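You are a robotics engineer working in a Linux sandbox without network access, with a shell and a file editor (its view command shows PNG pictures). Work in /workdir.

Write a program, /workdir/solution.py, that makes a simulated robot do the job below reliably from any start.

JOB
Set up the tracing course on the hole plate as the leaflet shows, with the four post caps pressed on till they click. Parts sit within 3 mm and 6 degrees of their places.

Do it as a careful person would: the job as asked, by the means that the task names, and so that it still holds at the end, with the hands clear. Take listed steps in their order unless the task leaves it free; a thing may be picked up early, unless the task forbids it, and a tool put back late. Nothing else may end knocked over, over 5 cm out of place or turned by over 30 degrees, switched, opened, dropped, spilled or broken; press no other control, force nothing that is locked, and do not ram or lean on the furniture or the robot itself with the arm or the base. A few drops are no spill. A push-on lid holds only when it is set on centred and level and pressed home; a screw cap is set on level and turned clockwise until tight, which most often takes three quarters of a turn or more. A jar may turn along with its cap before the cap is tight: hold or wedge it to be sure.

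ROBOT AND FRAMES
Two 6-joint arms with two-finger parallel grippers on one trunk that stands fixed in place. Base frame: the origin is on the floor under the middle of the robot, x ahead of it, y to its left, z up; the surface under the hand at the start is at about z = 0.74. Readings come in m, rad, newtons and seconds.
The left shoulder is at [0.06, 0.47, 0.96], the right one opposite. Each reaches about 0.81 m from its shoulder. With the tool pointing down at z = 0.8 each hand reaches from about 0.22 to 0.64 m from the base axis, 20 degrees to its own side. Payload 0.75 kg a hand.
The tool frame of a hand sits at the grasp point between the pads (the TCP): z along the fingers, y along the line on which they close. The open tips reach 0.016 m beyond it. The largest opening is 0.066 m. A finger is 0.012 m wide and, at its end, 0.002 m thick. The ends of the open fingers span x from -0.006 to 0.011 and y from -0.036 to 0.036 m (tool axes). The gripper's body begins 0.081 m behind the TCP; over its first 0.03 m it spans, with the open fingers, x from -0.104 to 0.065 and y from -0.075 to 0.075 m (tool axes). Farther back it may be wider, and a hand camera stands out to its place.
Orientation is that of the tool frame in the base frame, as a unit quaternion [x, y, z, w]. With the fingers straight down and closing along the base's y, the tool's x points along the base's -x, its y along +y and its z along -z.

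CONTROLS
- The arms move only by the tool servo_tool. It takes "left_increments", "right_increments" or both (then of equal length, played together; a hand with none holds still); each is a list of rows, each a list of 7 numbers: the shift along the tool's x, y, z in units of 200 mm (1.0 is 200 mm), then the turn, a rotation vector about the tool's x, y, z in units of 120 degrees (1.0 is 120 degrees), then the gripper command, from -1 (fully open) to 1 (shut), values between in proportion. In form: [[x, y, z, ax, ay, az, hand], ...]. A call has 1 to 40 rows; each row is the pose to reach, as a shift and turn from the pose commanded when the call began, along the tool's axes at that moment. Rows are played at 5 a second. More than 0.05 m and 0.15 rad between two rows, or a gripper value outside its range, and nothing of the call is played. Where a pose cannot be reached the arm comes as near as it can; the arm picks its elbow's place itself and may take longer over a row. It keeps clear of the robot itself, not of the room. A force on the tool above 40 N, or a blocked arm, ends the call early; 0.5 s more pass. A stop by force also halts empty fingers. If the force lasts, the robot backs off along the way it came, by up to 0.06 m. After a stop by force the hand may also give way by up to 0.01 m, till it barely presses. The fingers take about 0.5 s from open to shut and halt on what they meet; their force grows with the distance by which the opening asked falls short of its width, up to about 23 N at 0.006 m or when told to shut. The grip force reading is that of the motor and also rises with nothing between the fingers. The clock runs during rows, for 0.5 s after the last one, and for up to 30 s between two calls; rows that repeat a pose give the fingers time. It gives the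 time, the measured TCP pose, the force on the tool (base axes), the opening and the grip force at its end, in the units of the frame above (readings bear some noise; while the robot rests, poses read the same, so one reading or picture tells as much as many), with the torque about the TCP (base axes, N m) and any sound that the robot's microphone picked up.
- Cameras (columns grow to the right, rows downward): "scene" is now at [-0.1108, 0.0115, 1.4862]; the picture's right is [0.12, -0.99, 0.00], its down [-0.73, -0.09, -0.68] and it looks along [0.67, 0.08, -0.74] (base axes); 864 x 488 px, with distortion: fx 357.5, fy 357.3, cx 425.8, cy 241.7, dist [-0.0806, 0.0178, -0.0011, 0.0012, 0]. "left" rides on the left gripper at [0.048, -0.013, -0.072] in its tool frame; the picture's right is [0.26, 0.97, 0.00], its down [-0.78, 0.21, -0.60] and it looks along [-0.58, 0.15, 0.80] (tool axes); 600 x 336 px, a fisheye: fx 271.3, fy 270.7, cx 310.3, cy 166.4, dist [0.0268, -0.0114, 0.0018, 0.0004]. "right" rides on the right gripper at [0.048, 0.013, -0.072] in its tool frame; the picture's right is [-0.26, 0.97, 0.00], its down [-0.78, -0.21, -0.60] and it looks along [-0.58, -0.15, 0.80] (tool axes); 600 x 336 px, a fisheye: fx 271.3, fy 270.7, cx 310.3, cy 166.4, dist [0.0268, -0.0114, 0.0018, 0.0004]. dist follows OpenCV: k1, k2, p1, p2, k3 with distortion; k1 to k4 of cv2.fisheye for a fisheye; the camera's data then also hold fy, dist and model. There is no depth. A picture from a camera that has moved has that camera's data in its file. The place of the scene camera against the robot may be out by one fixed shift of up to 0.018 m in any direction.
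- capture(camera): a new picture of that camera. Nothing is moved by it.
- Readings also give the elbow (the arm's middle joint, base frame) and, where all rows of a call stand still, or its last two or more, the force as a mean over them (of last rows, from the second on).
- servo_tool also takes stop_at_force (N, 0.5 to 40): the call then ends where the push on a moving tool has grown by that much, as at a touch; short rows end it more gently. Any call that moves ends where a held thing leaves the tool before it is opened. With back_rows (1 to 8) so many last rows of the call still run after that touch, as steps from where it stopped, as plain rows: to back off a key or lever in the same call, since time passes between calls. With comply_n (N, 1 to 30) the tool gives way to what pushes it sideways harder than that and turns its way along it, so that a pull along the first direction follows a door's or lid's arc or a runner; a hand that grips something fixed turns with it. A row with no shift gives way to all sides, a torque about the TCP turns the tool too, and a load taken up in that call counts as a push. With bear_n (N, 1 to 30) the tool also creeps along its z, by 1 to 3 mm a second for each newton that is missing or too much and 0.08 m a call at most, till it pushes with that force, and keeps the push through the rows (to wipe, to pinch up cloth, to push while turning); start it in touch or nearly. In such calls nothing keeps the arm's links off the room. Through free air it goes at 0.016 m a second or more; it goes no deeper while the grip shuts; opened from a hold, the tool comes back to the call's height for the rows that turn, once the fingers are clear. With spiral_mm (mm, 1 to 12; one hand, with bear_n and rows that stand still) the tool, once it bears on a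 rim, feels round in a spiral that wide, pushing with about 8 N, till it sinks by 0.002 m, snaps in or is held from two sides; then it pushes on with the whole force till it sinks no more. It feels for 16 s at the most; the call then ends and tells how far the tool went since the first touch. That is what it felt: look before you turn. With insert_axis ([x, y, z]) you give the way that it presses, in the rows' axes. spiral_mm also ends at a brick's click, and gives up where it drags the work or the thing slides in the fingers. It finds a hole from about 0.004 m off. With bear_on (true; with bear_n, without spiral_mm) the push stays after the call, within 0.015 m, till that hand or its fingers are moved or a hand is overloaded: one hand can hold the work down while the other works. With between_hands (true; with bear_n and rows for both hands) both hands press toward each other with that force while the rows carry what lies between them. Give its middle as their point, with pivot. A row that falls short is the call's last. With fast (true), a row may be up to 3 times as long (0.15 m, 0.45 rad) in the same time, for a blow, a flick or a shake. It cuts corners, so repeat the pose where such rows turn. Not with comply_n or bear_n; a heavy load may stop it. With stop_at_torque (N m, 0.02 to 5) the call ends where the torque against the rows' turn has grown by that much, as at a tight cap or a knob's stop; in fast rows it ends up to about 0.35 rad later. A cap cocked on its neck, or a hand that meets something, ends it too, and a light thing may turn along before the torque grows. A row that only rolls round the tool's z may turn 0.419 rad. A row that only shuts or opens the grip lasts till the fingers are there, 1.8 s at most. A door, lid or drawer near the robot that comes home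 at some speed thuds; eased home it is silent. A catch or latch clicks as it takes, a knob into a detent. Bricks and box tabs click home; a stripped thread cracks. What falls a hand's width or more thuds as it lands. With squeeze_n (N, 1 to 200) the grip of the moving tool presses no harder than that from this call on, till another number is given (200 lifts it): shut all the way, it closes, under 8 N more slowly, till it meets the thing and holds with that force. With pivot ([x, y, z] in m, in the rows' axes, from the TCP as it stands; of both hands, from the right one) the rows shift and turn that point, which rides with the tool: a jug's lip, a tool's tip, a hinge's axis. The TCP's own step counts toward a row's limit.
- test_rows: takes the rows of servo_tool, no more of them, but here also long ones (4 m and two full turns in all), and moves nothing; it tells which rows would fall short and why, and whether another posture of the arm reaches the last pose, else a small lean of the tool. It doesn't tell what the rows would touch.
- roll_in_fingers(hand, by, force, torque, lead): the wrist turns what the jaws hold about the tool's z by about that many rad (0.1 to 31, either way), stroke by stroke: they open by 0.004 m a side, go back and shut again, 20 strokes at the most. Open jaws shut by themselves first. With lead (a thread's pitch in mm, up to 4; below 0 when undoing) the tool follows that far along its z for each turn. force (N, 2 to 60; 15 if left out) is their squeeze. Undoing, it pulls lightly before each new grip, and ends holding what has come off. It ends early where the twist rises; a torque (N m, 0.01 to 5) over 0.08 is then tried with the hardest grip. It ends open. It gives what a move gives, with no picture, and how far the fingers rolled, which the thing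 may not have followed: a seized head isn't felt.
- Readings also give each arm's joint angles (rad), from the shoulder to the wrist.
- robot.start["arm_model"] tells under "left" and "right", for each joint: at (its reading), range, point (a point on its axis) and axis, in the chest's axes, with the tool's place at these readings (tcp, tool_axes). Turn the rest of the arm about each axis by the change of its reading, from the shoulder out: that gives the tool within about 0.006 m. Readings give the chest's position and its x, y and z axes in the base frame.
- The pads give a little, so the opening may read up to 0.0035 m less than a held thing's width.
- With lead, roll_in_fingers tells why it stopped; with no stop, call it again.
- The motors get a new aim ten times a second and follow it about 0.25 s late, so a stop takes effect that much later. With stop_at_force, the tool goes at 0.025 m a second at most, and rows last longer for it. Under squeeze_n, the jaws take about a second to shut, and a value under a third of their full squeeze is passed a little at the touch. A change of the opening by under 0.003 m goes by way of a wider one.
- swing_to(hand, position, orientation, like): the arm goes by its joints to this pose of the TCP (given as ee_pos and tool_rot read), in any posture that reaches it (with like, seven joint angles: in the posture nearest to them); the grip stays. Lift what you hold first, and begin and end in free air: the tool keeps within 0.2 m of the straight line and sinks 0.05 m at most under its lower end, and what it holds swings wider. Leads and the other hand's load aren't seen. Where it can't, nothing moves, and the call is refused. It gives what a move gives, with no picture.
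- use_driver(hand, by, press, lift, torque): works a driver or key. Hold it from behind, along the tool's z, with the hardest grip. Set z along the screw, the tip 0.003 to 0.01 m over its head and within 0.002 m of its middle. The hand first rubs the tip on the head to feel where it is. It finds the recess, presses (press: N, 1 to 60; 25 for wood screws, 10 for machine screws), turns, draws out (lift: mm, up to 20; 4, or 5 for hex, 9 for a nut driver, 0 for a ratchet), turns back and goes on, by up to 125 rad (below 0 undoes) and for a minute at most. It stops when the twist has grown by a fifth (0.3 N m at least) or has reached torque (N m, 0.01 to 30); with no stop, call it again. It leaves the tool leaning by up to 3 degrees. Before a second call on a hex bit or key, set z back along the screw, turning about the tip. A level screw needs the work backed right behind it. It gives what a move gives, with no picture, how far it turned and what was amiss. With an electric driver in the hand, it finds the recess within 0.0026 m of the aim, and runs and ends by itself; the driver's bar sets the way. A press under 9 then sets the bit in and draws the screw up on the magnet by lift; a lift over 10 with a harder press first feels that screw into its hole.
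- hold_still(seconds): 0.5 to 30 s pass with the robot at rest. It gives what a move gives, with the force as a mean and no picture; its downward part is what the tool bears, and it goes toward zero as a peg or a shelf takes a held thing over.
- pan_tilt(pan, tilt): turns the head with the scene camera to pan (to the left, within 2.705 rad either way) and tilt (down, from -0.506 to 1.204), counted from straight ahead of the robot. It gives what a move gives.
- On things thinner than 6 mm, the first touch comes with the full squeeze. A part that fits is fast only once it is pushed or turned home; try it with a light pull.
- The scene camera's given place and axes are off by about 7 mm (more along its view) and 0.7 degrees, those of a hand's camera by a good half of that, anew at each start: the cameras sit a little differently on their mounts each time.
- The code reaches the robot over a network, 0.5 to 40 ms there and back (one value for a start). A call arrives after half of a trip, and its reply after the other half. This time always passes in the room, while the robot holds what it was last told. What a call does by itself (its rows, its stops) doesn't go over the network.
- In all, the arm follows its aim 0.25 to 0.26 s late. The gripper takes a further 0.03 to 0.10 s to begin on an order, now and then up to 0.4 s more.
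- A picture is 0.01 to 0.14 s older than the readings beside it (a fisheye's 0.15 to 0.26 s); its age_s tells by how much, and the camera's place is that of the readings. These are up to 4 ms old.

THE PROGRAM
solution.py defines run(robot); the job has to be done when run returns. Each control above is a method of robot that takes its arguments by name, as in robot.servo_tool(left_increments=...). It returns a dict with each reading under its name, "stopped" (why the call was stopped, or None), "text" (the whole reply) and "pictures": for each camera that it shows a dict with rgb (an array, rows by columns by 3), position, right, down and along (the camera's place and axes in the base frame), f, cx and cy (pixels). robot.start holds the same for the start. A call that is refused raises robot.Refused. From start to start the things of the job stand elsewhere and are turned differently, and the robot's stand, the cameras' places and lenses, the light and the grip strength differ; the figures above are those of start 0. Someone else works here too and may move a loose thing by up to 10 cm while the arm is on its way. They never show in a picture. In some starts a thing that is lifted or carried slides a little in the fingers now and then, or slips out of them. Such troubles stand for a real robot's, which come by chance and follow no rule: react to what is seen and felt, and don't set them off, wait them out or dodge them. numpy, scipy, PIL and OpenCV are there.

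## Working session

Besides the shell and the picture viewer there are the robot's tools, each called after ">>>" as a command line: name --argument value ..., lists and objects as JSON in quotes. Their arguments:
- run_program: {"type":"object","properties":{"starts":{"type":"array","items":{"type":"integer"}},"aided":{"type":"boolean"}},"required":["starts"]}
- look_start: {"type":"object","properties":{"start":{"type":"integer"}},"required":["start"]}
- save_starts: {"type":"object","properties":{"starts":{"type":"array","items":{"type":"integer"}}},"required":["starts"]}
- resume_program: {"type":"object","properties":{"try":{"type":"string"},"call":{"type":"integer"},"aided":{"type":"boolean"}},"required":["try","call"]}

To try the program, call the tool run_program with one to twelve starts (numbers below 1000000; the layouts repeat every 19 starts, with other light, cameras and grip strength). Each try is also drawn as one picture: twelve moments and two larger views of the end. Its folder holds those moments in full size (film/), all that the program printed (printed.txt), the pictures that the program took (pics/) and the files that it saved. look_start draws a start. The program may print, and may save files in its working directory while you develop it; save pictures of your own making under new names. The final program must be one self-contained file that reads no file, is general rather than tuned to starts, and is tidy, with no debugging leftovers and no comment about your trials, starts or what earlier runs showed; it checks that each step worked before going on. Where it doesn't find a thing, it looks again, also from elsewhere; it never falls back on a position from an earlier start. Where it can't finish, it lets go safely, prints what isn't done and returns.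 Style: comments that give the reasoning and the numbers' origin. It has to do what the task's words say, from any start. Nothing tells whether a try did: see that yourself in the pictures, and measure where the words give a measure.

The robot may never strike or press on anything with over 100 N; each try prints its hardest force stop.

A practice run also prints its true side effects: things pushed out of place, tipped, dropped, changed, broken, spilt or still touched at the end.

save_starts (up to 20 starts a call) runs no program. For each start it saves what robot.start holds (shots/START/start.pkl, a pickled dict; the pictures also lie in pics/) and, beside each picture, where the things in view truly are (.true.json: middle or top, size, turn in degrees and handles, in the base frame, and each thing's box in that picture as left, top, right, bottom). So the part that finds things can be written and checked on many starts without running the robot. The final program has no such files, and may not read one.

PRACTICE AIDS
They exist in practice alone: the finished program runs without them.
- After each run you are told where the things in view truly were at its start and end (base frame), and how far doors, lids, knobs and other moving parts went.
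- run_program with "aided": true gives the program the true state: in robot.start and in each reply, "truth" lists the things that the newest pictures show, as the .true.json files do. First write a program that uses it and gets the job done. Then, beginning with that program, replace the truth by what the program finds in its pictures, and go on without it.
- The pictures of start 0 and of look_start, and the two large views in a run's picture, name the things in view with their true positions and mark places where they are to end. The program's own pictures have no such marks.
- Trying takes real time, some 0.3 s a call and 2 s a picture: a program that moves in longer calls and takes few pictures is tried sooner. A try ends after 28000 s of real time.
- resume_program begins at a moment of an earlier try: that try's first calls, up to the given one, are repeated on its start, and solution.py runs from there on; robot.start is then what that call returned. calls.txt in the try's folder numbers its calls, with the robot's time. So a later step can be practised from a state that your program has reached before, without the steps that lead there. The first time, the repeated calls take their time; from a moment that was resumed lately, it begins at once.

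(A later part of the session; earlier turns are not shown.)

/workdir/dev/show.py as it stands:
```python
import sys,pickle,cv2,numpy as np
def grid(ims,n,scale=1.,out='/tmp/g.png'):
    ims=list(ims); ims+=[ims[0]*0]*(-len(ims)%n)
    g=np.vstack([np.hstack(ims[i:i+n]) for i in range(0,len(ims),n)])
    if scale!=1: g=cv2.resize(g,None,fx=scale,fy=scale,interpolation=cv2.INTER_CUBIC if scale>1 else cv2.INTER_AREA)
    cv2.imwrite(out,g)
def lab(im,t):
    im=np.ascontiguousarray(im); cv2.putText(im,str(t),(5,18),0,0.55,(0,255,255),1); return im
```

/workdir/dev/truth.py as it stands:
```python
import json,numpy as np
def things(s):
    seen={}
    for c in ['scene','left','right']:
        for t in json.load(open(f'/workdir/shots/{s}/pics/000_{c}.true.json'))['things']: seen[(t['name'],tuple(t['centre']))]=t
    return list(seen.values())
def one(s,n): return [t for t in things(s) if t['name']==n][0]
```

```bash
cd /workdir/runs; grep -n -B10 -A10 MISHAP 029_start129/log.txt | cut -c1-300; echo ======; grep -n "MISHAP\|^t=.*cap\|survey" 029_start124/log.txt | cut -c1-220
```

```text
174-    #129 inhand [ 0.  0. -0.] [-0.  0. -0.] 0.63 gap 20.9
175-    #129 seat [ 0.1  0.2 -0.7] holes 2 nb [ 1.3  0.5 -1.4]
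176-      feel False #136 aim [-1.2 -0.4] swing 9 [-1.8,1.5,-0.3;2.8,3.7|-0] [-0.9,1.2,-0.2;1.7,3.2|0] [-0.5,-0.1,-1.7;-1.9,0.7|0] [-0.2,1.5,0.2;-2.4,-0.5|1] [-0.4,1.8,0.4;-2.4,-1.3|2] [0.7,1.5,-0.8;-1.5,-6.7|0] ~[-0.6,0.3,-1.1;-1.4,-14.7|-0]
177-    #137 inhand [0.1 0.1 0.1] [ 0.2  0.3 -0. ] 0.59 gap 20.9
178-    #138 inhand [-0.   0.1  0.1] [ 0.1  0.  -0. ] 0.57 gap 20.9
179-    #138 seat [-0.2  0.1  0.2] holes 4 nb [ 0.6  0.  -0.2]
180-      feel False #146 aim [-0.4 -1.6] swing 14 [-0.8,-1.9,-1.6;1.8,2.0|1] [-2.3,-2.3,-1.1;-3.0,-1.3|-1] [-0.8,-0.4,-0.4;-1.8,0.2|1] ~[-0.4,-2.4,-1.3;-1.9,-1.1|-2] [-0.4,-2.0,-1.1;-2.1,-1.7|-0] ~[-1.9,-3.8,-2.3;-3.0,-7.6|-0] [-0.5,-1.5,-1.0;-2.3,-9.0|0] ~[-1.2,-3.4,-2.9;-2.4,-12.3|-0]
181-    #147 inhand [0.  0.1 0.1] [-0.1  0.6  0.1] 0.67 gap 20.9
182-    #148 inhand [-0.3  0.2  0.4] [ 0.2  0.3 -0.1] 0.68 gap 20.9
183-    #148 seat [-0.4  0.1  0. ] holes 4 nb [ 1.2  0.3 -0.5]
184:!! MISHAP the wave contour does not sit in the fingers as it should
185-      settle rot [-0.3 -0.7  0. ] 0.3,0.1,28.8|-2 0.6,1.4,29.3|-0 -1.5,-1.5,25.6|-0~ -0.0,0.3,25.4|1 1.5,2.1,25.7|2 -0.2,0.3,24.1|1~ 0.7,0.5,22.9|0~ -0.5,-1.0,21.0|0~ 0.4,0.4,1.5|-0
186-      put_back aim [-156.4   13.2  -55.7] got [-155.5   13.9  -49.6] sink 28.0 rot [-0.5 -1.1 89.4] F [-4 -5 10] 0.4,0.4,13.6|-0 -0.8,-0.5,6.5|-1 0.9,0.8,6.0|4
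187-    #162 plate (array([-0.6, -0. ]), -0.0, 5)
188-    #161 plate (array([-0. , -0.2]), 0.09, 3)
189-    #163 plate (array([-0.1, -0.6]), -0.11, 4)
190-    #170 plate (array([-0.1, -0.5]), 0.01, 6)
191-    #171 plate (array([-0.5, -0.8]), 0.01, 8)
192-    #169 plate (array([-0.2, -0.7]), -0.0, 5)
193-survey #173 plate [493.3   0.9 762. ] 1.4 front 0.293 back 0.660 boards [([481.8, -271.0], 0), ([531.3, 246.0], -2)]
194-    arch c [566, 245, 770]; wave c [339, -50, 740]; ring [444, 283, 762]; ring [453, 222, 762]; cap [402, -296, 762]; cap [402, -247, 762]; cap [402, -347, 762]; cap [402, -197, 762]
======
9:survey #32 plate [453.4   7.9 762. ] -172.9 front 0.288 back 0.687 boards [([481.1, -271.4], 1), ([512.7, 276.7], -21)]
181:t=563 cap at B4 right tilt -55 turn 0 pad [ 0.  0. 10.] cost 3.1 from [ 397 -207  771] to [520 -45 809] q [ 46  53  67 -16  91 156] [27 63 49 59 70 77] open [32. 27.]
219:!! MISHAP the cap does not go in
227:survey #144 plate [452.5  10.2 762. ] -173.0 front 0.288 back 0.667 boards [([480.4, -272.4], 1), ([512.3, 277.8], -22)]
229:t=1101 cap at B4 right tilt 45 turn 0 pad [ 0.  0. 14.] cost 2.7 from [ 398 -202  762] to [519 -42 809] q [ 56  45  88 -41  75 137] [ 30  61  45  47  70 -93] open [32. 27.]
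247:!! MISHAP the cap is not home
254:survey #173 plate [453.4   7.4 762. ] -172.9 front 0.288 back 0.668 boards [([480.5, -271.3], 1), ([513.0, 276.8], -22)]
256:t=1365 cap at B4 right tilt 45 turn 0 pad [ 0.  0. 14.] cost 3.8 from [520 -45 809] to [520 -45 809] q [ 30  60  46  47  70 -93] [ 30  60  46  47  70 -93] open [27. 27.]
258:!! MISHAP the cap is not where it was
265:survey #197 plate [453.7   6.9 762. ] -172.9 front 0.288 back 0.669 boards [([480.6, -271.5], 1), ([513.8, 277.2], -22)]
267:t=1479 cap at B4 right tilt -35 turn 0 pad [ 0.  0. 14.] cost 3.2 from [520 -91 740] to [521 -45 809] q [28 62 52 38 66 82] [32 61 41 36 72 95] open [32. 27.]
281:t=1542 stage cap right tilt 10 turn 0 pad [ 0.  0. 10.] cost 0.4 from [ 402 -248  762] to [312 -72 740] q [ 33  25 115  -1  30   4] [59 36 98 -5 36 23] open [32. 32.]
288:t=1443 cap at B1 left tilt 10 turn 0 pad [ 0.  0. 14.] cost 0.4 from [315 -70 740] to [505  72 809] q [67 60 48 -8 65 50] [42 52 52 -2 67 10] open [32. 32.]
305:t=1595 cap at E4 right tilt 5 turn 0 pad [ 0.  0. 10.] cost 0.2 from [ 402 -299  762] to [401 -58 809] q [ 27  24 116  -1  35   8] [51 42 71 -1 62 14] open [32. 32.]
319:t=1682 cap at E1 right tilt 15 turn 0 pad [ 0.  0. 10.] cost 0.2 from [ 403 -349  762] to [386  59 809] q [ 19  18 129   1  18  -1] [58 54 48  0 62  2] open [32. 32.]
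340:survey #238 plate [453.4   8.3 762. ] -172.9 front 0.288 back 0.668 boards [([480.3, -271.6], 1), ([512.8, 277.4], -22)]
```

```bash
cd /workdir/runs; sed -n '10p;181,280p' 029_start124/log.txt | grep -v "plate (" | cut -c1-250; echo; sed -n '206,212p' 029_start118/log.txt | cut -c1-250
```

```text
    arch c [548, 264, 766]; wave c [597, 244, 769]; zigzag [494, 284, 769]; start  [629, -5, 739]; finish [646, -382, 740]; gauge  [662, -427, 740]; teach  [667, -298, 740]; cap [404, -349, 761]; cap [403, -298, 761]; cap [401, -248, 760]; cap [397, 
t=563 cap at B4 right tilt -55 turn 0 pad [ 0.  0. 10.] cost 3.1 from [ 397 -207  771] to [520 -45 809] q [ 46  53  67 -16  91 156] [27 63 49 59 70 77] open [32. 27.]
    #114 spot [-0.4  2.2 -0. ] [ 0. -0. -0.] 0.74
    #115 spot [-0.6 -1.4 -0.3] [ 0.  -0.  -0.6] 0.52
    #116 inhand [1.3 0.5 4. ] [ 0.  -0.2 -0. ] 0.55 gap 16.6
    #117 inhand [ 0.6 -0.1  0.5] [ 0.1 -0.2 -0. ] 0.46 gap 16.6
    #117 seat [-0.3  1.3 -0.7] holes 5 nb [-0.1  1.3 -0.9]
      feel_in aim [0. 0. 5.] got [-0.8  1.1 14.8] sink 11.0 rot [-0.4  1.2 -0.6] F [-4 -3  8] 1.1,0.5,10.0|1 1.1,0.9,9.8|3 0.8,1.1,9.8|4~
    #118 inhand [0.4 0.1 1.1] [-0.1  0.1 -0. ] 0.50 gap 16.6
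    #118 seat [-0.1  1.4 -0.6] holes 5 nb [-0.2  0.9 -0.9]
      feel_in aim [ 0.4 -0.4  5. ] got [-2.2 -0.8 15.6] sink 11.0 rot [-0.4  1.8  0.5] F [-8 -4 12] 1.1,1.1,11.3|3 0.1,1.5,11.0|3~ -0.8,1.7,10.8|3~ -1.1,2.2,10.7|4~ -1.2,2.4,10.6|5~
    #119 inhand [-0.4  0.3 -0.2] [-0.1  0.1 -0. ] 0.43 gap 16.6
    #119 seat [-0.2  1.4 -1. ] holes 5 nb [ 0.1  1.  -0.9]
      feel_in aim [ 0.8 -0.4  5. ] got [-0.8 -0.9 15.6] sink 11.0 rot [-1.4  0.8 -0.1] F [ 4  2 11] -0.1,1.6,11.1|2 0.4,1.8,11.1|3 0.6,1.6,11.0|2~ 0.3,1.6,11.1|4 -0.9,1.4,10.6|5~
    #120 inhand [ 0.1  0.1 -0.6] [-0.  -0.2  0. ] 0.49 gap 16.6
    #120 seat [-0.1  1.5 -0.9] holes 5 nb [ 0.1  0.7 -0.8]
      feel_in aim [1.2 0.8 5. ] got [ 0.3  1.3 15.2] sink 11.0 rot [-0.3  0.3 -0.3] F [-4 -2  9] 0.1,1.1,10.6|1 0.5,1.6,10.4|2 0.2,1.0,10.2|4
    #121 inhand [ 0.2 -0.3  0.4] [ 0.  -0.1  0. ] 0.40 gap 16.6
    #121 seat [-0.   1.3 -0.7] holes 5 nb [ 0.   0.8 -0.9]
      feel_in aim [ 1.2 -1.2  5. ] got [ 0.4 -2.1 15.4] sink 11.0 rot [-1.1  0.8  0.3] F [-4 -1 10] 1.6,1.9,10.8|-0 0.6,2.0,10.5|2 0.8,1.9,10.5|3 -1.1,0.5,10.4|5~
    #122 inhand [ 0.4 -0.1  0.9] [-0.1  0.2 -0. ] 0.48 gap 16.6
    #122 seat [-0.3  1.3 -1. ] holes 5 nb [ 0.3  1.1 -1.3]
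      settle touched [-0.   0.4  0.1] -0.1,-0.6,1.8|2 0.2,-0.1,1.7|1 0.2,0.3,1.6|1 0.4,0.1,1.4|1 -0.3,-0.4,0.0|-1
      feel_in aim [2. 0. 5.] got [ 2.   1.6 16.1] sink 11.0 rot [ 0.   1.4 -0. ] F [ 8  3 10] 1.4,1.2,11.8|2 0.5,0.4,11.4|3 1.6,0.4,11.1|5~
    #123 inhand [-0.2 -0.1 -0.4] [-0.1  0.2  0. ] 0.46 gap 16.6
    #123 seat [-0.2  1.3 -0.9] holes 5 nb [ 0.2  1.1 -1.3]
      feel_in aim [-2.   1.2  5. ] got [-4.   1.2 16. ] sink 11.0 rot [-0.4  1.2  0.1] F [-1 -1 10] 0.7,0.5,11.1|3 0.0,1.1,11.0|3~ -0.6,1.9,11.0|4~
    #124 inhand [-0.3  0.2 -0.2] [-0.1  0.1 -0. ] 0.49 gap 16.6
    #124 seat [-0.3  1.3 -0.8] holes 5 nb [ 0.1  1.2 -1.1]
      feel_in aim [ 1.9 -0.8  5. ] got [ 1.2 -0.3 15.5] sink 11.0 rot [0.1 1.4 0.1] F [1 0 7] 0.3,0.9,10.8|2 0.3,0.9,10.5|4
    #125 inhand [ 0.2 -0.2 -0. ] [-0.1  0.1  0. ] 0.40 gap 16.6
    #125 seat [-0.3  1.4 -0.9] holes 5 nb [ 0.1  1.1 -1.2]
      feel_in aim [-0.4  2.8  5. ] got [-2.   3.3 15.7] sink 11.0 rot [-0.3  1.4  0.2] F [ 3  2 10] 0.7,0.9,10.9|2 0.3,0.9,10.8|3 0.1,1.7,10.7|2~ 0.0,1.7,10.7|4
    #126 inhand [-0.4  0.1 -0.4] [ 0.  0. -0.] 0.45 gap 16.6
    #126 seat [-0.3  1.3 -0.8] holes 5 nb [ 0.3  0.9 -0.8]
      feel_in aim [-1.1 -2.4  5. ] got [-3.4 -2.  15. ] sink 11.0 rot [-0.6  1.  -0.4] F [-7 -3 10] 0.9,1.3,10.8|3 1.0,1.5,10.5|3~ 0.1,1.7,10.3|3~ -0.3,2.3,10.0|4~
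    #127 inhand [-0.3 -0.5 -1.2] [ 0.1 -0.3  0. ] 0.43 gap 16.6
    #127 seat [-0.4  1.7 -1.3] holes 6 nb [ 0.7  0.5 -0.7]
!! MISHAP the cap does not go in
      put_back aim [ 117.4 -164.2  -39.6] got [ 117.3 -163.9  -32. ] sink 11.0 rot [-26.  -86.8 -26.6] F [-3 -4 12] 0.3,0.4,13.0|1 0.2,0.2,7.9|2 0.3,0.2,7.6|7
    #134 plate None
    #133 plate None
    #142 plate None
survey #144 plate [452.5  10.2 762. ] -173.0 front 0.288 back 0.667 boards [([480.4, -272.4], 1), ([512.3, 277.8], -22)]
    cap [402, -298, 761]; cap [401, -248, 761]; cap [403, -349, 761]; cap [398, -202, 761]
t=1101 cap at B4 right tilt 45 turn 0 pad [ 0.  0. 14.] cost 2.7 from [ 398 -202  762] to [519 -42 809] q [ 56  45  88 -41  75 137] [ 30  61  45  47  70 -93] open [32. 27.]
    #144 spot [ 0.7 -5.2  0. ] [0. 0. 0.] 0.67
    #145 spot [ 1.2 -2.   0.2] [0. 0. 0.] 0.58
    #146 spot [-0.7  0.   0. ] [0. 0. 0.] 0.50
    #147 inhand [-0.3 -0.6  0. ] [-0.  -0.1 -0. ] 0.56 gap 16.5
    #148 inhand [ 0.6  0.  -0.4] [-0.1  0.2  0. ] 0.51 gap 16.6
    #148 seat [-1.7  1.9 -0.1] holes 7 nb [ 0.5  0.4 -0.2]
      feel_in aim [0. 0. 5.] got [2.1 0.4 7.6] sink 11.0 rot [ 0.5 -1.1  0.9] F [-10  -6  10] 0.9,0.7,6.7|-0 -0.1,0.7,3.0|-1 0.5,1.6,3.0|1 0.2,1.4,3.0|2 0.3,1.5,3.1|3 0.7,2.7,2.4|3~ -1.0,1.9,2.6|5~
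      press aim [ 2.1  0.4 -2.5] got [ 3.9 -0.6  7.6] sink 11.0 rot [ 0.2 -1.9  1. ] F [-1 -1 11] 0.5,1.9,10.1|6
    #149 inhand [ 0.6 -0.  -0.4] [-0.1  0.2 -0. ] 0.54 gap 16.6
    #149 seat [-1.5  1.9 -0.3] holes 7 nb [ 0.2  0.3 -0.3]
      feel_in aim [0. 0. 5.] got [-0.8  0.1  3.7] sink 11.0 rot [ 0.3  0.9 -0.1] F [-10  -5   3] -1.3,-0.7,2.0|-1 -0.1,-0.7,0.9|-1 0.1,-0.8,-1.3|-2
      press aim [-0.8  0.1 -2.5] got [-1.4  0.2 -2.9] sink 11.0 rot [0.2 1.  0.3] F [-4 -2  2] 0.0,-0.6,-0.4|-3
      click aim [-0.8  0.1 -8. ] got [ 2.   0.1 -7.6] sink 11.0 rot [ 1.2 -7.2  1.4] F [ 3 -3 22] 1.3,0.3,4.5|-0 1.2,0.1,4.5|2 1.2,0.2,4.2|3 1.7,0.1,4.1|3~ 1.1,-0.4,3.9|5~ 0.9,0.3,4.0|7~ 0.9,1.3,3.9|6~ 0.6,0.8,3.5|7~ 0.5,0.6,3.2|9~ 0.9,1.4,3.3|8~ 0.4
    #150 seat [-0.3  0.7 -0.2] holes 3 nb [ 0.   0.8 -0.1]
    #150 check False [ 0.2 -4.9  0. ]
!! MISHAP the cap is not home
survey #173 plate [453.4   7.4 762. ] -172.9 front 0.288 back 0.668 boards [([480.5, -271.3], 1), ([513.0, 276.8], -22)]
    cap [520, -45, 809]; cap [400, -297, 762]; cap [403, -348, 762]; cap [401, -249, 761]
t=1365 cap at B4 right tilt 45 turn 0 pad [ 0.  0. 14.] cost 3.8 from [520 -45 809] to [520 -45 809] q [ 30  60  46  47  70 -93] [ 30  60  46  47  70 -93] open [27. 27.]
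    #173 spot [ 1.9 -3.7 -0.1] [0. 0. 0.] 0.18
!! MISHAP the cap is not where it was
survey #197 plate [453.7   6.9 762. ] -172.9 front 0.288 back 0.669 boards [([480.6, -271.5], 1), ([513.8, 277.2], -22)]
    cap [402, -299, 760]; cap [402, -248, 761]; cap [403, -349, 761]; cap [520, -91, 740]
t=1479 cap at B4 right tilt -35 turn 0 pad [ 0.  0. 14.] cost 3.2 from [520 -91 740] to [521 -45 809] q [28 62 52 38 66 82] [32 61 41 36 72 95] open [32. 27.]
    #197 spot [-0.8  1.8  0. ] [0. 0. 0.] 0.59
    #198 spot [-0.2  1.1  0.2] [0. 0. 0.] 0.74
    #199 inhand [-0.4 -0.1 -0.5] [-0.  0. -0.] 0.70 gap 16.6
    #200 inhand [0.  0.4 0.2] [-0.1 -0.   0. ] 0.68 gap 16.6
    #200 seat [-0.4  0.8 -1. ] holes 7 nb [ 0.2  0.3 -0.7]
      feel_in aim [0. 0. 5.] got [0.2 0.9 2.6] sink 11.0 rot [-0.6 -0.2 -0.1] F [-12  -9   2] 0.2,-0.5,4.2|3 0.9,0.1,-2.4|-2~
      >> 1535.3 ['heard: snap']
      press aim [ 0.2  0.9 -2.5] got [-0.6  2.2  1.2] sink 11.0 rot [0.  0.1 0.4] F [-2 -1  6] 0.6,0.3,4.7|0 1.0,1.1,3.7|2
      click aim [ 0.2  0.9 -8. ] got [-0.6  2.2  1.2] sink 11.0 rot [0.  0.1 0.4] F [-2 -1  6] 
    #201 seat [-0.4  0.6 -1.2] holes 6 nb [ 0.5  0.4 -0.4]
    #201 check True [-0.9 -1.6  0. ]

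survey #147 plate [465.6 -10.5 762. ] -10.2 front 0.240 back 0.605 boards [([413.4, 261.5], -20), ([461.7, -274.8], 1)]
    cap [382, -251, 762]; cap [383, -351, 762]; cap [382, -301, 762]; cap [275, 9, 740]
t=1018 cap at E4 left tilt 20 turn 0 pad [ 0.  0. 12.] cost 1.1 from [275   9 740] to [535  38 809] q [66 37 98 -5 25 10] [45 57 43 -9 62 28] open [32. 32.]
    #147 spot [-0.6 -0.1 -0. ] [0. 0. 0.] 0.75
    #148 spot [-0.2  0.2 -0.1] [0. 0. 0.] 0.81
    #149 inhand [ 0.6 -0.3 -0.2] [-0.1 -0.  -0. ] 0.75 gap 16.7
    #149 plate (array([-0.3,  0.1]), -0.07, 5)
```

```bash
cd /workdir/dev; cat rv.py; cat lib.py | head -60; sed -n 10p ../runs/029_start124/log.txt; python3 rv.py 029_start124 114 115 116 117 144 146 148 150
```

```text
from lib import *
KINDS={k.name:k for k in (START_CONE,FINISH_CONE,BALL,TEACH,ZIGZAG,WAVE,ARCH,POST,RING,CAP)}
def loadrun(name):
    return pickle.load(open((glob.glob(f'/workdir/runs/{name}/out.pkl')+glob.glob(f'/workdir/runs/{name}*/out.pkl'))[0],'rb'))
def mkview(s):
    pic=dict(s['pic'],rgb=cv2.imdecode(s['pic']['rgb'],1)[...,::-1]); v=View(pic,Pose(*s['cam']),s['white'])
    v.free[cv2.dilate(paint(v,fingers(s['gap']),Pose(*s['tool'])),disc(4))>0]=0; return v
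def draw(d,n,plate=None,crop=None,sc=1):
    s=d['shots'][n]; v=mkview(s); im=np.clip(v.rgb[...,::-1]*1.1,0,255).astype(np.uint8)
    if sc!=1: im=cv2.resize(im,None,fx=sc,fy=sc,interpolation=cv2.INTER_CUBIC)
    im=np.ascontiguousarray(im); P=lambda p:tuple(((p+0.5)*sc-0.5).round().astype(int).tolist())
    for k,new,old in s['fits']:
        for p in outline(v,shape_at(KINDS[k],Pose(*new)),Pose(*new),6/sc)[1]: cv2.circle(im,P(p),1 if sc>1 else 0,(255,0,255),-1)
    if plate is not None:
        for p in v.project(plate.to_world(HOLE_POINTS)): cv2.circle(im,P(p),1,(0,255,0),-1)
    if crop: im=im[crop[1]*sc:crop[3]*sc,crop[0]*sc:crop[2]*sc]
    return lab(im,f"{n} {s['tag']}")
if __name__=='__main__':
    d=loadrun(sys.argv[1]); ns=[int(a) for a in sys.argv[2:] if a.isdigit()]
    pl=lambda n:Pose(*([e for e in d['events'] if e['n']<=n] or d['events'])[-1]['plate']) if 'p' in sys.argv and d['events'] else None
    if 'z' in sys.argv: show_grid([draw(d,n,pl(n),(170,20,430,300),2) for n in ns],3)
    else: show_grid([draw(d,n,pl(n),(40,0,560,336)) for n in ns],3)
import glob,pickle,json,sys,time
for f in sorted(glob.glob('/workdir/dev/src/*.py')): exec(compile(open(f).read(),f,'exec'))
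from show import grid as show_grid, lab
from truth import things, one
np.set_printoptions(precision=3,suppress=True,linewidth=170)
def loadpic(path):
    p=json.load(open(path[:-4]+'.json')); p['rgb']=cv2.imread(path)[...,::-1].copy(); return p
    arch c [548, 264, 766]; wave c [597, 244, 769]; zigzag [494, 284, 769]; start  [629, -5, 739]; finish [646, -382, 740]; gauge  [662, -427, 740]; teach  [667, -298, 740]; cap [404, -349, 761]; cap [403, -298, 761]; cap [401, -248, 760]; cap [397, -207, 770]L; ring [443, 341, 762]; ring [417, 277, 762]; post [561, -246, 747]; post [562, -295, 747]; post [560, -195, 748]; post [563, -345, 747]
```

View /tmp/g.png

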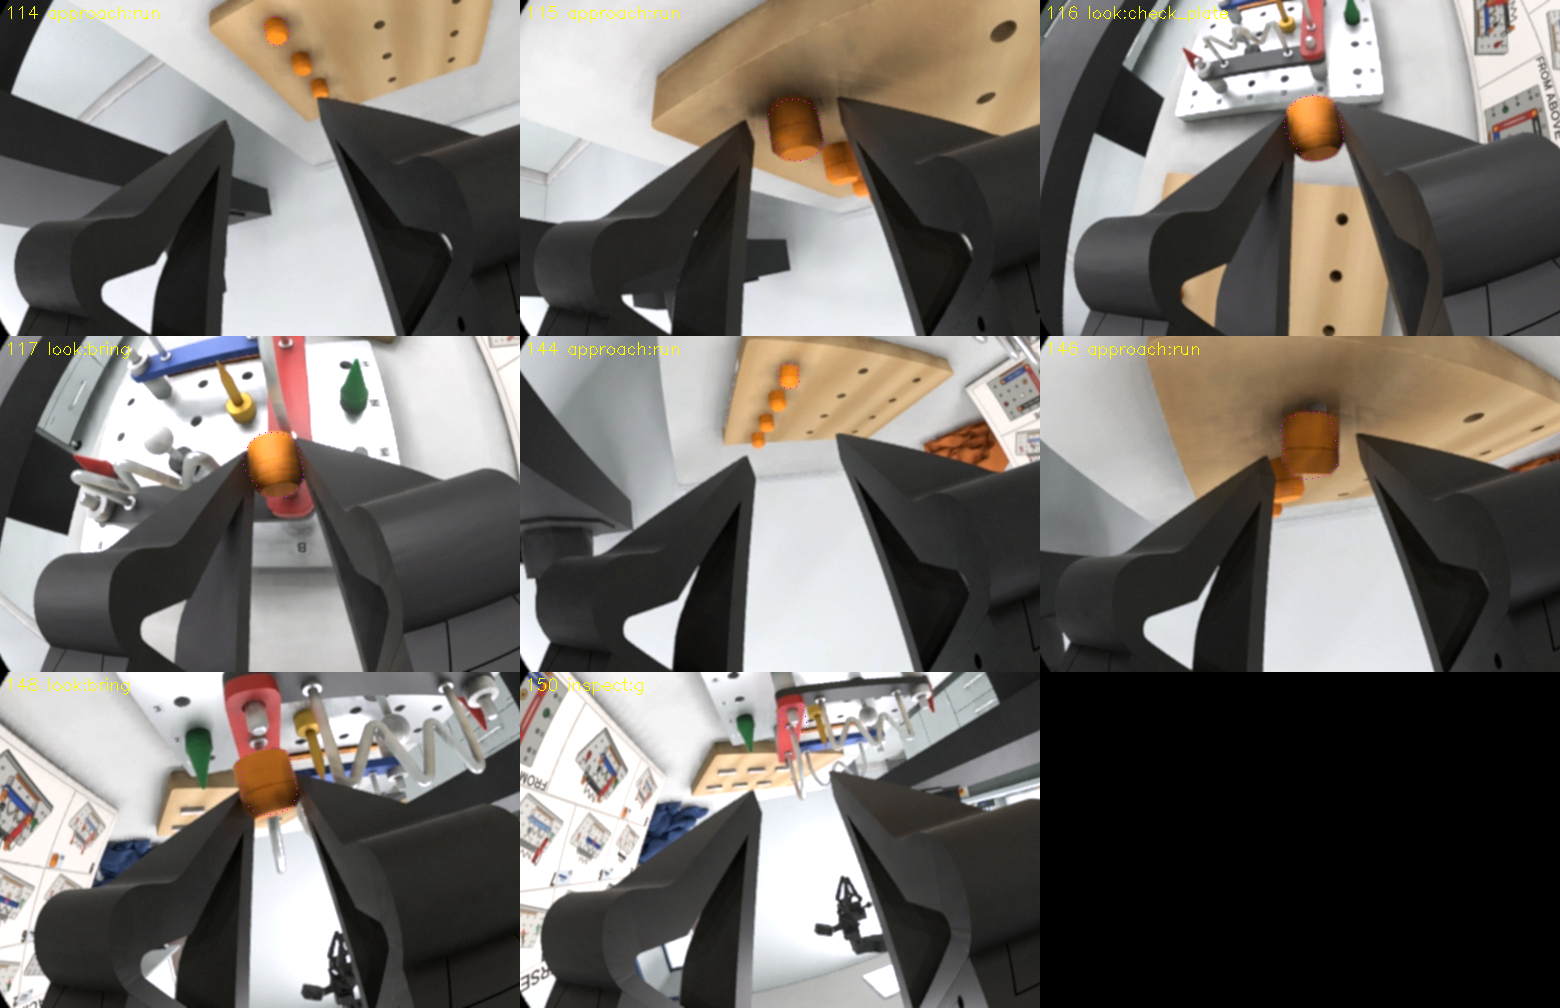

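```bash
cd /workdir/runs; echo "first surveys with a lying part:"; for d in 02[2-9]_start*; do [ -f $d/log.txt ] && grep -A1 -m1 "^survey" $d/log.txt | tail -1 | grep -o "[a-z ]* \[[-0-9, ]*\]L" | sed "s/^/$d /"; done; echo; echo "mishaps 022-029:"; grep -h MISHAP 02[2-9]_start*/log.txt | sort | uniq -c | sort -rn; echo; grep -l "cap is not home" */log.txt; ls -d 02[2-9]_start* | wc -l
```

```text
first surveys with a lying part:
022_start39  gauge  [346, -322, 750]L
022_start56  start  [326, -197, 750]L
023_start58  gauge  [346, -322, 750]L
023_start58  cap [416, -461, 779]L
023_start64  finish [628, -484, 749]L
023_start73  gauge  [341, -301, 749]L
023_start73  cap [401, -260, 779]L
023_start75  start  [325, -197, 750]L
023_start75  cap [340, -194, 748]L
024_start77  gauge  [346, -322, 750]L
024_start80  finish [299, -369, 750]L
025_start83  finish [628, -484, 749]L
025_start92  gauge  [342, -301, 750]L
025_start94  start  [326, -197, 750]L
025_start94  cap [339, -193, 749]L
025_start96  gauge  [345, -322, 750]L
026_start102  finish [628, -484, 749]L
026_start106     arch c [534, 284, 773]L
026_start111  gauge  [341, -302, 749]L
026_start95  wave c [596, 257, 778]L
026_start99  finish [299, -370, 750]L
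027_start113  start  [326, -198, 750]L
027_start113  cap [339, -195, 749]L
027_start115  gauge  [345, -322, 750]L
027_start121  finish [628, -485, 749]L
027_start130  gauge  [341, -301, 750]L
028_start130  finish [392, -159, 751]L
028_start130  teach  [508, -52, 772]L
029_start118  finish [299, -369, 749]L
029_start124  cap [397, -207, 770]L
029_start149  gauge  [341, -302, 749]L

mishaps 022-029:
     15 !! MISHAP there is no way to bring the wave contour at B1-E1
      9 !! MISHAP there is no way to bring the teach point at C2
      8 !! MISHAP the cap is not between the fingers
      7 !! MISHAP there is no way to bring the arch contour at B1-B4
      7 !! MISHAP no ring is to be seen
      6 !! MISHAP the wave contour does not sit in the fingers as it should
      6 !! MISHAP no zigzag contour is to be seen
      4 !! MISHAP the zigzag contour has slipped from the grip
      4 !! MISHAP the zigzag contour does not sit in the fingers as it should
      4 !! MISHAP no wave contour is to be seen
      3 !! MISHAP the teach point has slipped from the grip
      3 !! MISHAP the post is not where it was
      3 !! MISHAP the cap is not where it was
      3 !! MISHAP the cap is not home
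      3 !! MISHAP the arch contour does not sit in the fingers as it should
      2 !! MISHAP there is no way to bring the post at B4
      2 !! MISHAP the ring does not go in
      2 !! MISHAP the right arm was stopped: stopped in row 31 (right hand): the arm was blocked (hand on something outside); the commanded pose is now the measured one
      2 !! MISHAP the left arm was stopped: stopped in row 1 (left hand): the force on the tool passed its limit at 40 N (the readings are from after the stop); the commanded pose is now the measured one
      1 !! MISHAP there is no way to bring the zigzag contour at B4-E4
      1 !! MISHAP the zigzag contour is not between the fingers
      1 !! MISHAP the zigzag contour does not go in
      1 !! MISHAP the wave contour is not where it was
      1 !! MISHAP the start cone is not where it was
      1 !! MISHAP the ring is not where it was
      1 !! MISHAP the ring is not between the fingers
      1 !! MISHAP the right arm was stopped: stopped in row 5 (right hand): the held thing left the tool; the commanded pose is now the measured one
      1 !! MISHAP the right arm was stopped: stopped in row 32 (right hand): the arm was blocked (forearm on something outside); the commanded pose is now the measured one
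      1 !! MISHAP the right arm was stopped: stopped in row 29 (right hand): the arm was blocked (hand on something outside); the commanded pose is now the measured one
      1 !! MISHAP the right arm was stopped: stopped in row 27 (right hand): the arm was blocked (hand on something outside); the commanded pose is now the measured one
      1 !! MISHAP the right arm was stopped: stopped in row 27 (right hand): the arm was blocked (forearm on something outside); the commanded pose is now the measured one
      1 !! MISHAP the left arm was stopped: stopped in row 2 (left hand): the held thing left the tool; the commanded pose is now the measured one
      1 !! MISHAP the left arm was stopped: stopped in row 10 (left hand): the held thing left the tool; the commanded pose is now the measured one
      1 !! MISHAP the hole plate is not to be seen
      1 !! MISHAP the finish cone is not between the fingers
      1 !! MISHAP the cap was not there for the fingers to take
      1 !! MISHAP the cap does not go in

021_start33/log.txt
023_start58/log.txt
023_start73/log.txt
029_start124/log.txt
73
```

```bash
cd /workdir/runs; for f in $(grep -l "cap is not home" 01[5-9]*/log.txt 02*/log.txt); do echo "== $f"; grep -v "plate (" $f | grep -B12 -A4 "cap is not home" | grep "^t=\|click\|press\|check\|feel_in\|^    cap\|MISHAP" | cut -c1-210; done
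```

```text
== 021_start33/log.txt
    #135 check [0.2 0.1 0.9] [-0.1  0.  -0. ] 0.68
t=934 cap at B4 right tilt 15 pad [ 0.  0. 10.] cost 0.2 from [ 413 -406  762] to [363 -90 809] q [ 10  17 130   0  17   0] [54 28 97 -8 41 27] open [32. 32.]
      press aim [ 2.1  0.7 -8. ] got [3.5 1.1 3.1] sink 11.0 rot [-0.5  1.5  0.2] F [-4 -5 25] 1.4,1.2,14.8|9 1.9,1.9,14.9|11 0.8,1.4,14.4|14 1.3,1.7,13.8|16 1.1,1.1,12.2|17 1.1,1.1,11.9|20 1.0,1.1,11.1|22
    #141 check [-0.   0.2  4.6] [-0. -0.  0.] 0.50
!! MISHAP the cap is not home
    cap [363, -90, 813]
t=1036 cap at B4 right tilt 30 pad [ 0.  0. 10.] cost 0.6 from [363 -90 813] to [364 -90 809] q [ 54  22 111 -20  18  29] [ 54  23 111 -20  17  30] open [32. 32.]
      press aim [ 0.3  1.1 -8. ] got [ 1.8 -1.1 -1. ] sink 11.0 rot [0.4 2.1 1.3] F [ -4 -10  29] 0.9,0.5,9.9|1 1.2,0.7,8.4|3 1.9,0.0,7.9|5 2.2,-0.1,7.8|8 2.6,0.2,7.6|11 2.7,-0.1,7.3|13 2.6,-0.3,7.2|16 2.6,-0.5
    #161 check [-0.   0.1  2. ] [-0. -0. -0.] 0.76
!! MISHAP the cap is not home
    cap [364, -91, 810]
t=1119 cap at B4 right tilt 15 pad [ 0.  0. 12.] cost 1.0 from [364 -91 810] to [363 -91 809] q [53 28 97 -8 41 27] [54 28 97 -8 41 27] open [32. 32.]
== 023_start58/log.txt
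      feel_in aim [0. 0. 5.] got [2.1 0.4 9.5] sink 11.0 rot [-0.5  0.3 -0.8] F [-1 -1 12] 0.2,0.4,7.2|2 0.2,0.2,4.7|5 1.8,1.2,4.5|9~
      feel_in aim [-0.4 -0.   5. ] got [2.9 1.2 8.2] sink 11.0 rot [-0.6  0.  -0.2] F [ 1  0 10] -0.2,0.7,5.3|-0 0.8,2.1,3.4|2 0.9,1.4,3.1|4 2.6,2.4,3.2|6~
      feel_in aim [-0.4 -0.   5. ] got [-1.4 -0.7  3.3] sink 11.0 rot [-0.2  0.5 -0.5] F [-2 -3  3] -0.6,-2.1,2.7|0 -0.6,-1.1,-1.7|-1
      press aim [-1.4 -0.7 -2.5] got [-1.2 -0.5 -2.2] sink 11.0 rot [-0.4  0.5 -0.5] F [-2 -2  4] 0.2,0.9,0.8|-1 0.1,0.3,0.3|-1
      click aim [-1.4 -0.7 -8. ] got [-0.5  0.8 -3.5] sink 11.0 rot [-1.9  0.5 -2.1] F [-7 -2 29] 0.6,1.4,6.0|3 0.9,3.1,5.8|5~ -0.4,1.8,5.4|8~ -0.3,1.4,5.2|12~ -0.2,1.9,4.7|15~ -0.3,1.5,4.5|19~ 0.2,1.8,4.5|22~
    #247 check False [0. 0. 0.]
!! MISHAP the cap is not home
    cap [369, -111, 809]
t=1768 cap at B1 right tilt 10 turn 0 pad [ 0.  0. 12.] cost 0.3 from [ 369 -111  809] to [ 369 -111  809] q [50 28 96 -2 46  7] [50 28 96 -2 46  7] open [32. 32.]
== 023_start73/log.txt
      feel_in aim [-1.6  0.4  5. ] got [ 0.5  0.3 10.7] sink 11.0 rot [-0.3 -0.8 -0.3] F [-6  5 10] -1.0,0.2,5.9|1 0.6,-1.0,5.9|3 -0.2,-1.3,5.7|3~ -0.2,-2.1,5.7|4~
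      feel_in aim [-2.  0.  5.] got [ 0.6  0.9 10.3] sink 11.0 rot [-0.1 -1.2 -0.7] F [ 5 -3 11] 1.2,0.6,5.6|1 2.1,-1.0,5.5|3 2.1,-2.1,5.3|2~ 1.2,-1.8,5.2|4 0.9,-2.6,5.3|4~
      feel_in aim [-2.  0.  5.] got [-3.3 -0.6  1.3] sink 11.0 rot [-0.2  0.5 -0.5] F [-1  1  2] -0.4,0.8,5.5|-1 1.2,0.6,3.5|2 -0.6,1.3,-3.7|0
      press aim [-3.3 -0.6 -2.5] got [-3.8 -0.3 -1. ] sink 11.0 rot [-0.2  0.2 -0.6] F [-6  5  9] 0.1,0.1,1.6|1 0.5,0.1,1.5|2 0.5,0.5,1.5|5
      click aim [-3.3 -0.6 -8. ] got [-2.6 -0.7 -1.2] sink 11.0 rot [-1.9 -8.4 -3.3] F [-5 11 26] 0.9,-0.0,6.9|7 1.5,-0.2,6.7|8~ 1.6,-0.1,6.8|8~ 1.7,1.2,6.5|10~ 1.3,1.4,6.3|11~ 1.4,1.2,6.5|13~ 1.2,0.6,6.6|14~ 0
    #455 check False [ 1.8 -5.4  0. ]
!! MISHAP the cap is not home
    cap [400, -410, 762]; cap [401, -310, 762]; cap [400, -360, 762]; cap [532, 4, 809]
t=2949 cap at B1 left tilt 35 turn 0 pad [ 0.  0. 12.] cost 1.3 from [532   4 809] to [532   4 809] q [ 37  57  48  31  53 -59] [ 37  57  48  31  53 -59] open [32. 32.]
== 029_start124/log.txt
      feel_in aim [0. 0. 5.] got [2.1 0.4 7.6] sink 11.0 rot [ 0.5 -1.1  0.9] F [-10  -6  10] 0.9,0.7,6.7|-0 -0.1,0.7,3.0|-1 0.5,1.6,3.0|1 0.2,1.4,3.0|2 0.3,1.5,3.1|3 0.7,2.7,2.4|3~ -1.0,1.9,2.6|5~
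      press aim [ 2.1  0.4 -2.5] got [ 3.9 -0.6  7.6] sink 11.0 rot [ 0.2 -1.9  1. ] F [-1 -1 11] 0.5,1.9,10.1|6
      feel_in aim [0. 0. 5.] got [-0.8  0.1  3.7] sink 11.0 rot [ 0.3  0.9 -0.1] F [-10  -5   3] -1.3,-0.7,2.0|-1 -0.1,-0.7,0.9|-1 0.1,-0.8,-1.3|-2
      press aim [-0.8  0.1 -2.5] got [-1.4  0.2 -2.9] sink 11.0 rot [0.2 1.  0.3] F [-4 -2  2] 0.0,-0.6,-0.4|-3
      click aim [-0.8  0.1 -8. ] got [ 2.   0.1 -7.6] sink 11.0 rot [ 1.2 -7.2  1.4] F [ 3 -3 22] 1.3,0.3,4.5|-0 1.2,0.1,4.5|2 1.2,0.2,4.2|3 1.7,0.1,4.1|3~ 1.1,-0.4,3.9|5~ 0.9,0.3,4.0|7~ 0.9,1.3,3.9|6~ 0.6,0.8,
    #150 check False [ 0.2 -4.9  0. ]
!! MISHAP the cap is not home
    cap [520, -45, 809]; cap [400, -297, 762]; cap [403, -348, 762]; cap [401, -249, 761]
t=1365 cap at B4 right tilt 45 turn 0 pad [ 0.  0. 14.] cost 3.8 from [520 -45 809] to [520 -45 809] q [ 30  60  46  47  70 -93] [ 30  60  46  47  70 -93] open [27. 27.]grep: 01[5-9]*/log.txt: No such file or directory
```

```bash
cd /workdir/dev; python3 rv.py 029_start124 147 148 149 199 200 201 z; grep -n "click aim" ../runs/029_start124/log.txt | head -1 | cut -c1-900; cat ../runs/029_start124/printed.txt | tail -12 | cut -c1-400
```

```text
243:      click aim [-0.8  0.1 -8. ] got [ 2.   0.1 -7.6] sink 11.0 rot [ 1.2 -7.2  1.4] F [ 3 -3 22] 1.3,0.3,4.5|-0 1.2,0.1,4.5|2 1.2,0.2,4.2|3 1.7,0.1,4.1|3~ 1.1,-0.4,3.9|5~ 0.9,0.3,4.0|7~ 0.9,1.3,3.9|6~ 0.6,0.8,3.5|7~ 0.5,0.6,3.2|9~ 0.9,1.4,3.3|8~ 0.4,0.3,3.0|9~ -0.1,0.7,2.9|12~ 0.6,1.8,2.9|12~ 0.6,1.5,1.7|12~ 0.2,1.8,1.5|13~ 0.1,2.0,1.6|14~ 0.1,2.1,1.4|14~ 0.5,3.0,1.3|14~ -0.1,2.9,1.5|15~ -0.5,3.3,1.0|14~ 0.0,4.0,0.6|13~ -0.9,2.7,0.4|15~
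Looking again: the cap does not go in
Looking again: the cap is not home
Looking again: the cap is not where it was
The course is set up.
```

View /tmp/g.png

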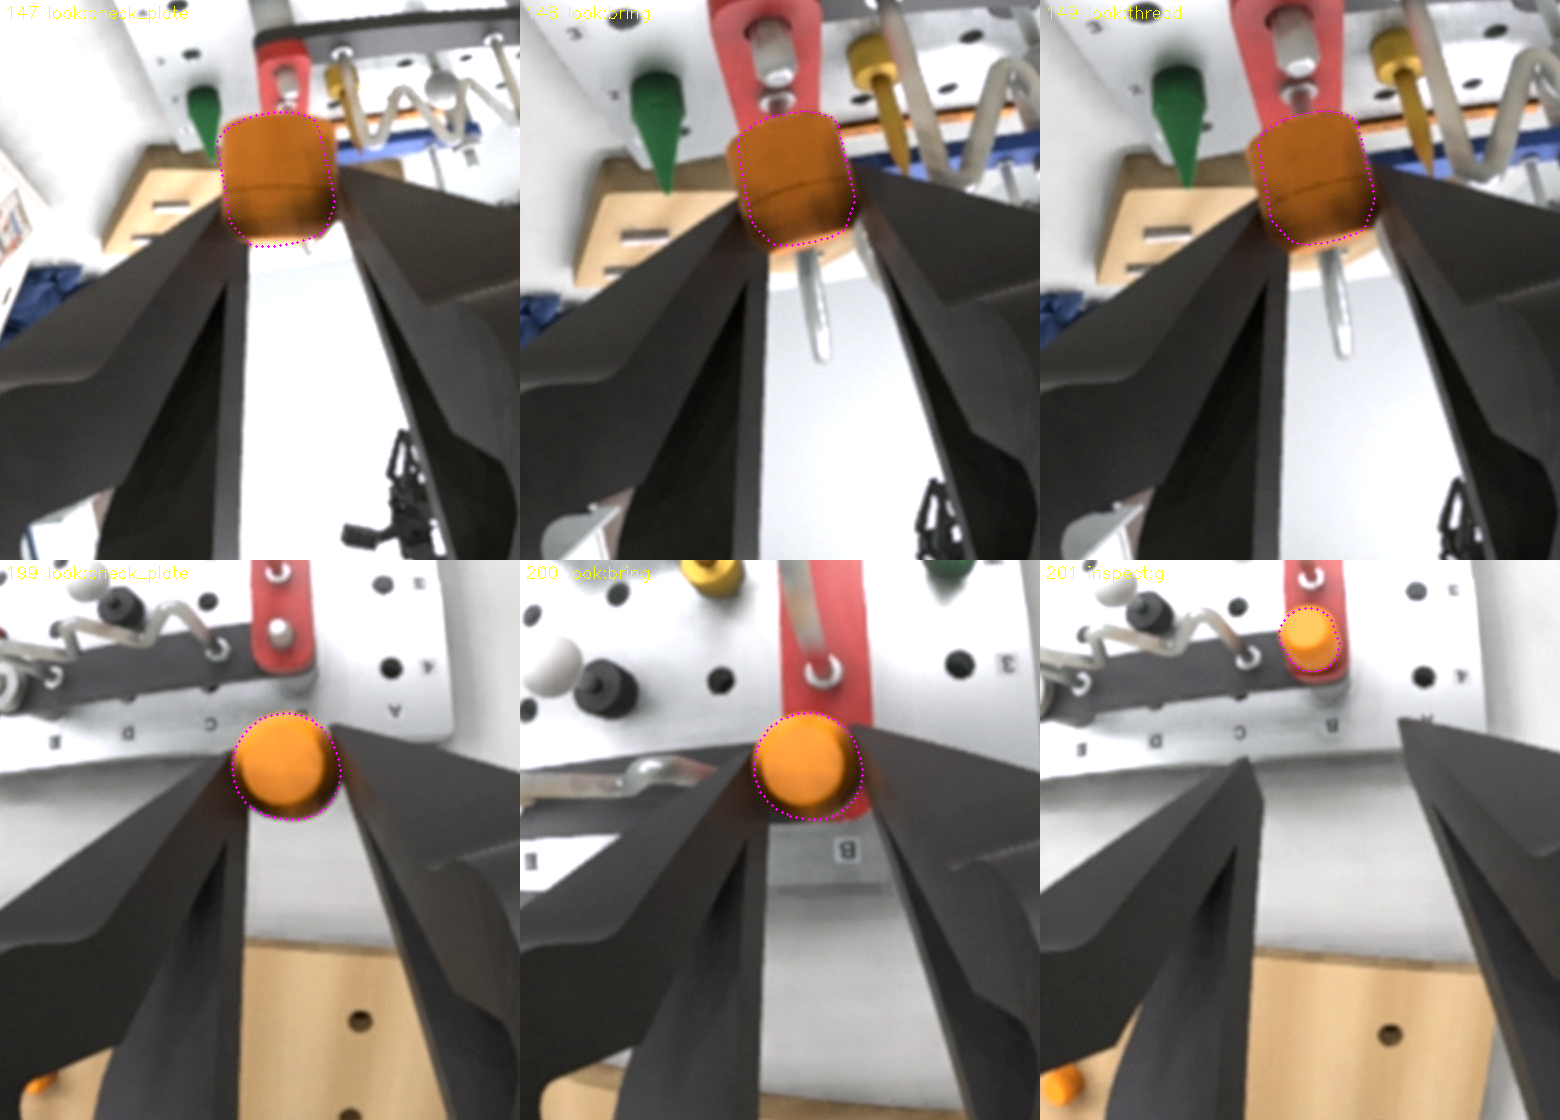

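```bash
cd /workdir/dev; cat t_all.py; cat ed.py; cat t_cap2.py | head -30; grep -h "click aim" ../runs/02[5-9]*/log.txt | sed 's/.*got \[\([^]]*\)\].*/\1/' | awk '{print $3}' | sort -n | awk '{a[NR]=$1} END{print NR, a[1],a[2],a[3],a[4],a[5],a[int(NR*.1)],a[int(NR*.5)],a[int(NR*.9)],a[NR]}'
```

```text
# first survey of each run again, with the present code; prints what differs from the logged one
from t_rec import *
for name in sys.argv[1:]:
  for f in sorted(glob.glob(f'/workdir/runs/{name}*/out.pkl')):
    run=f.split('/')[3]; d=loadrun(run); e=d['events'][0]; t0=time.time()
    views=[mkview(s) for s in d['shots'][e['n']-e.get('nv',16):e['n']]]
    b=Bench(Pose(*e['plate'])); sv=Survey(views,b,[]); b.boards=sv.boards(); b.front=sv.front_edge(); out=[]
    for kind in (ARCH, WAVE, ZIGZAG, START_CONE, FINISH_CONE, BALL, TEACH, CAP, RING, POST):
        n=sum(s.kind is kind for s in COURSE); F=sv.find(kind,b.parts,n); b.parts+=F
        if len(F)<n: out.append(kind.name+' missing')
        for p in F:
            if not any(o[0]==kind.name and np.linalg.norm(o[1][0]-p.pose.p)<3*MM and o[1][1][:,2]@p.pose.R[:,2]>0.99 for o in e['parts']) or kind.family=='contour' and not is_level(p.pose): out.append('%s %s %s'%(kind.name,(p.pose.p/MM).round(),p.pose.R[2].round(2)))
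    print(run,'%.0fs'%(time.time()-t0),out,flush=True)
def sub(p,*pairs):
    s=open('/workdir/dev/src/'+p).read()
    for a,b in zip(pairs[::2],pairs[1::2]):
        assert s.count(a)==1,(p,s.count(a),a); s=s.replace(a,b)
    open('/workdir/dev/src/'+p,'w').write(s)
def between(p,a,b,new):
    s=open('/workdir/dev/src/'+p).read(); i=s.index(a); j=s.index(b,i) if b else len(s)
    open('/workdir/dev/src/'+p,'w').write(s[:i]+new+s[j:])
from t_rec import *
import gc
for name in sys.argv[1:]:
    d,views,b,sv,kind=setup(*name.split(':'),'cap'); res=[]
    for top in (False,True):
        clear=[masked(v,b.parts if top else []) for v in views]
        for sc,cr,p in sorted(sv.guesses(clear,kind,top),key=lambda g:-g[0])[:17]:
            pose,s=refine(clear,kind,p.pose); res.append((s,pose,Part(kind,pose).middle))
    out=[]; seen=[]
    for s,pose,m in sorted(res,key=lambda r:-r[0]):
        if s<0.4 or any(np.linalg.norm(m-o)<0.02 for o in seen): continue
        seen.append(m); near=[r for r in res if np.linalg.norm(r[2]-m)<0.02]
        f=lambda t:max([r[0] for r in near if t(r[1].R[2,2])],default=0)
        out.append('(%d,%d) U%.2f L%.2f D%.2f'%(m[0]*1e3,m[1]*1e3,f(lambda z:z>.9),f(lambda z:abs(z)<.9),f(lambda z:z<-.9)))
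    print(name,' | '.join(out),flush=True); del d,views,sv,clear; gc.collect()
145 -7.6 -1.2 -1.1 -1.1 -0.9 -0.4 0.3 1.5 3.1
```

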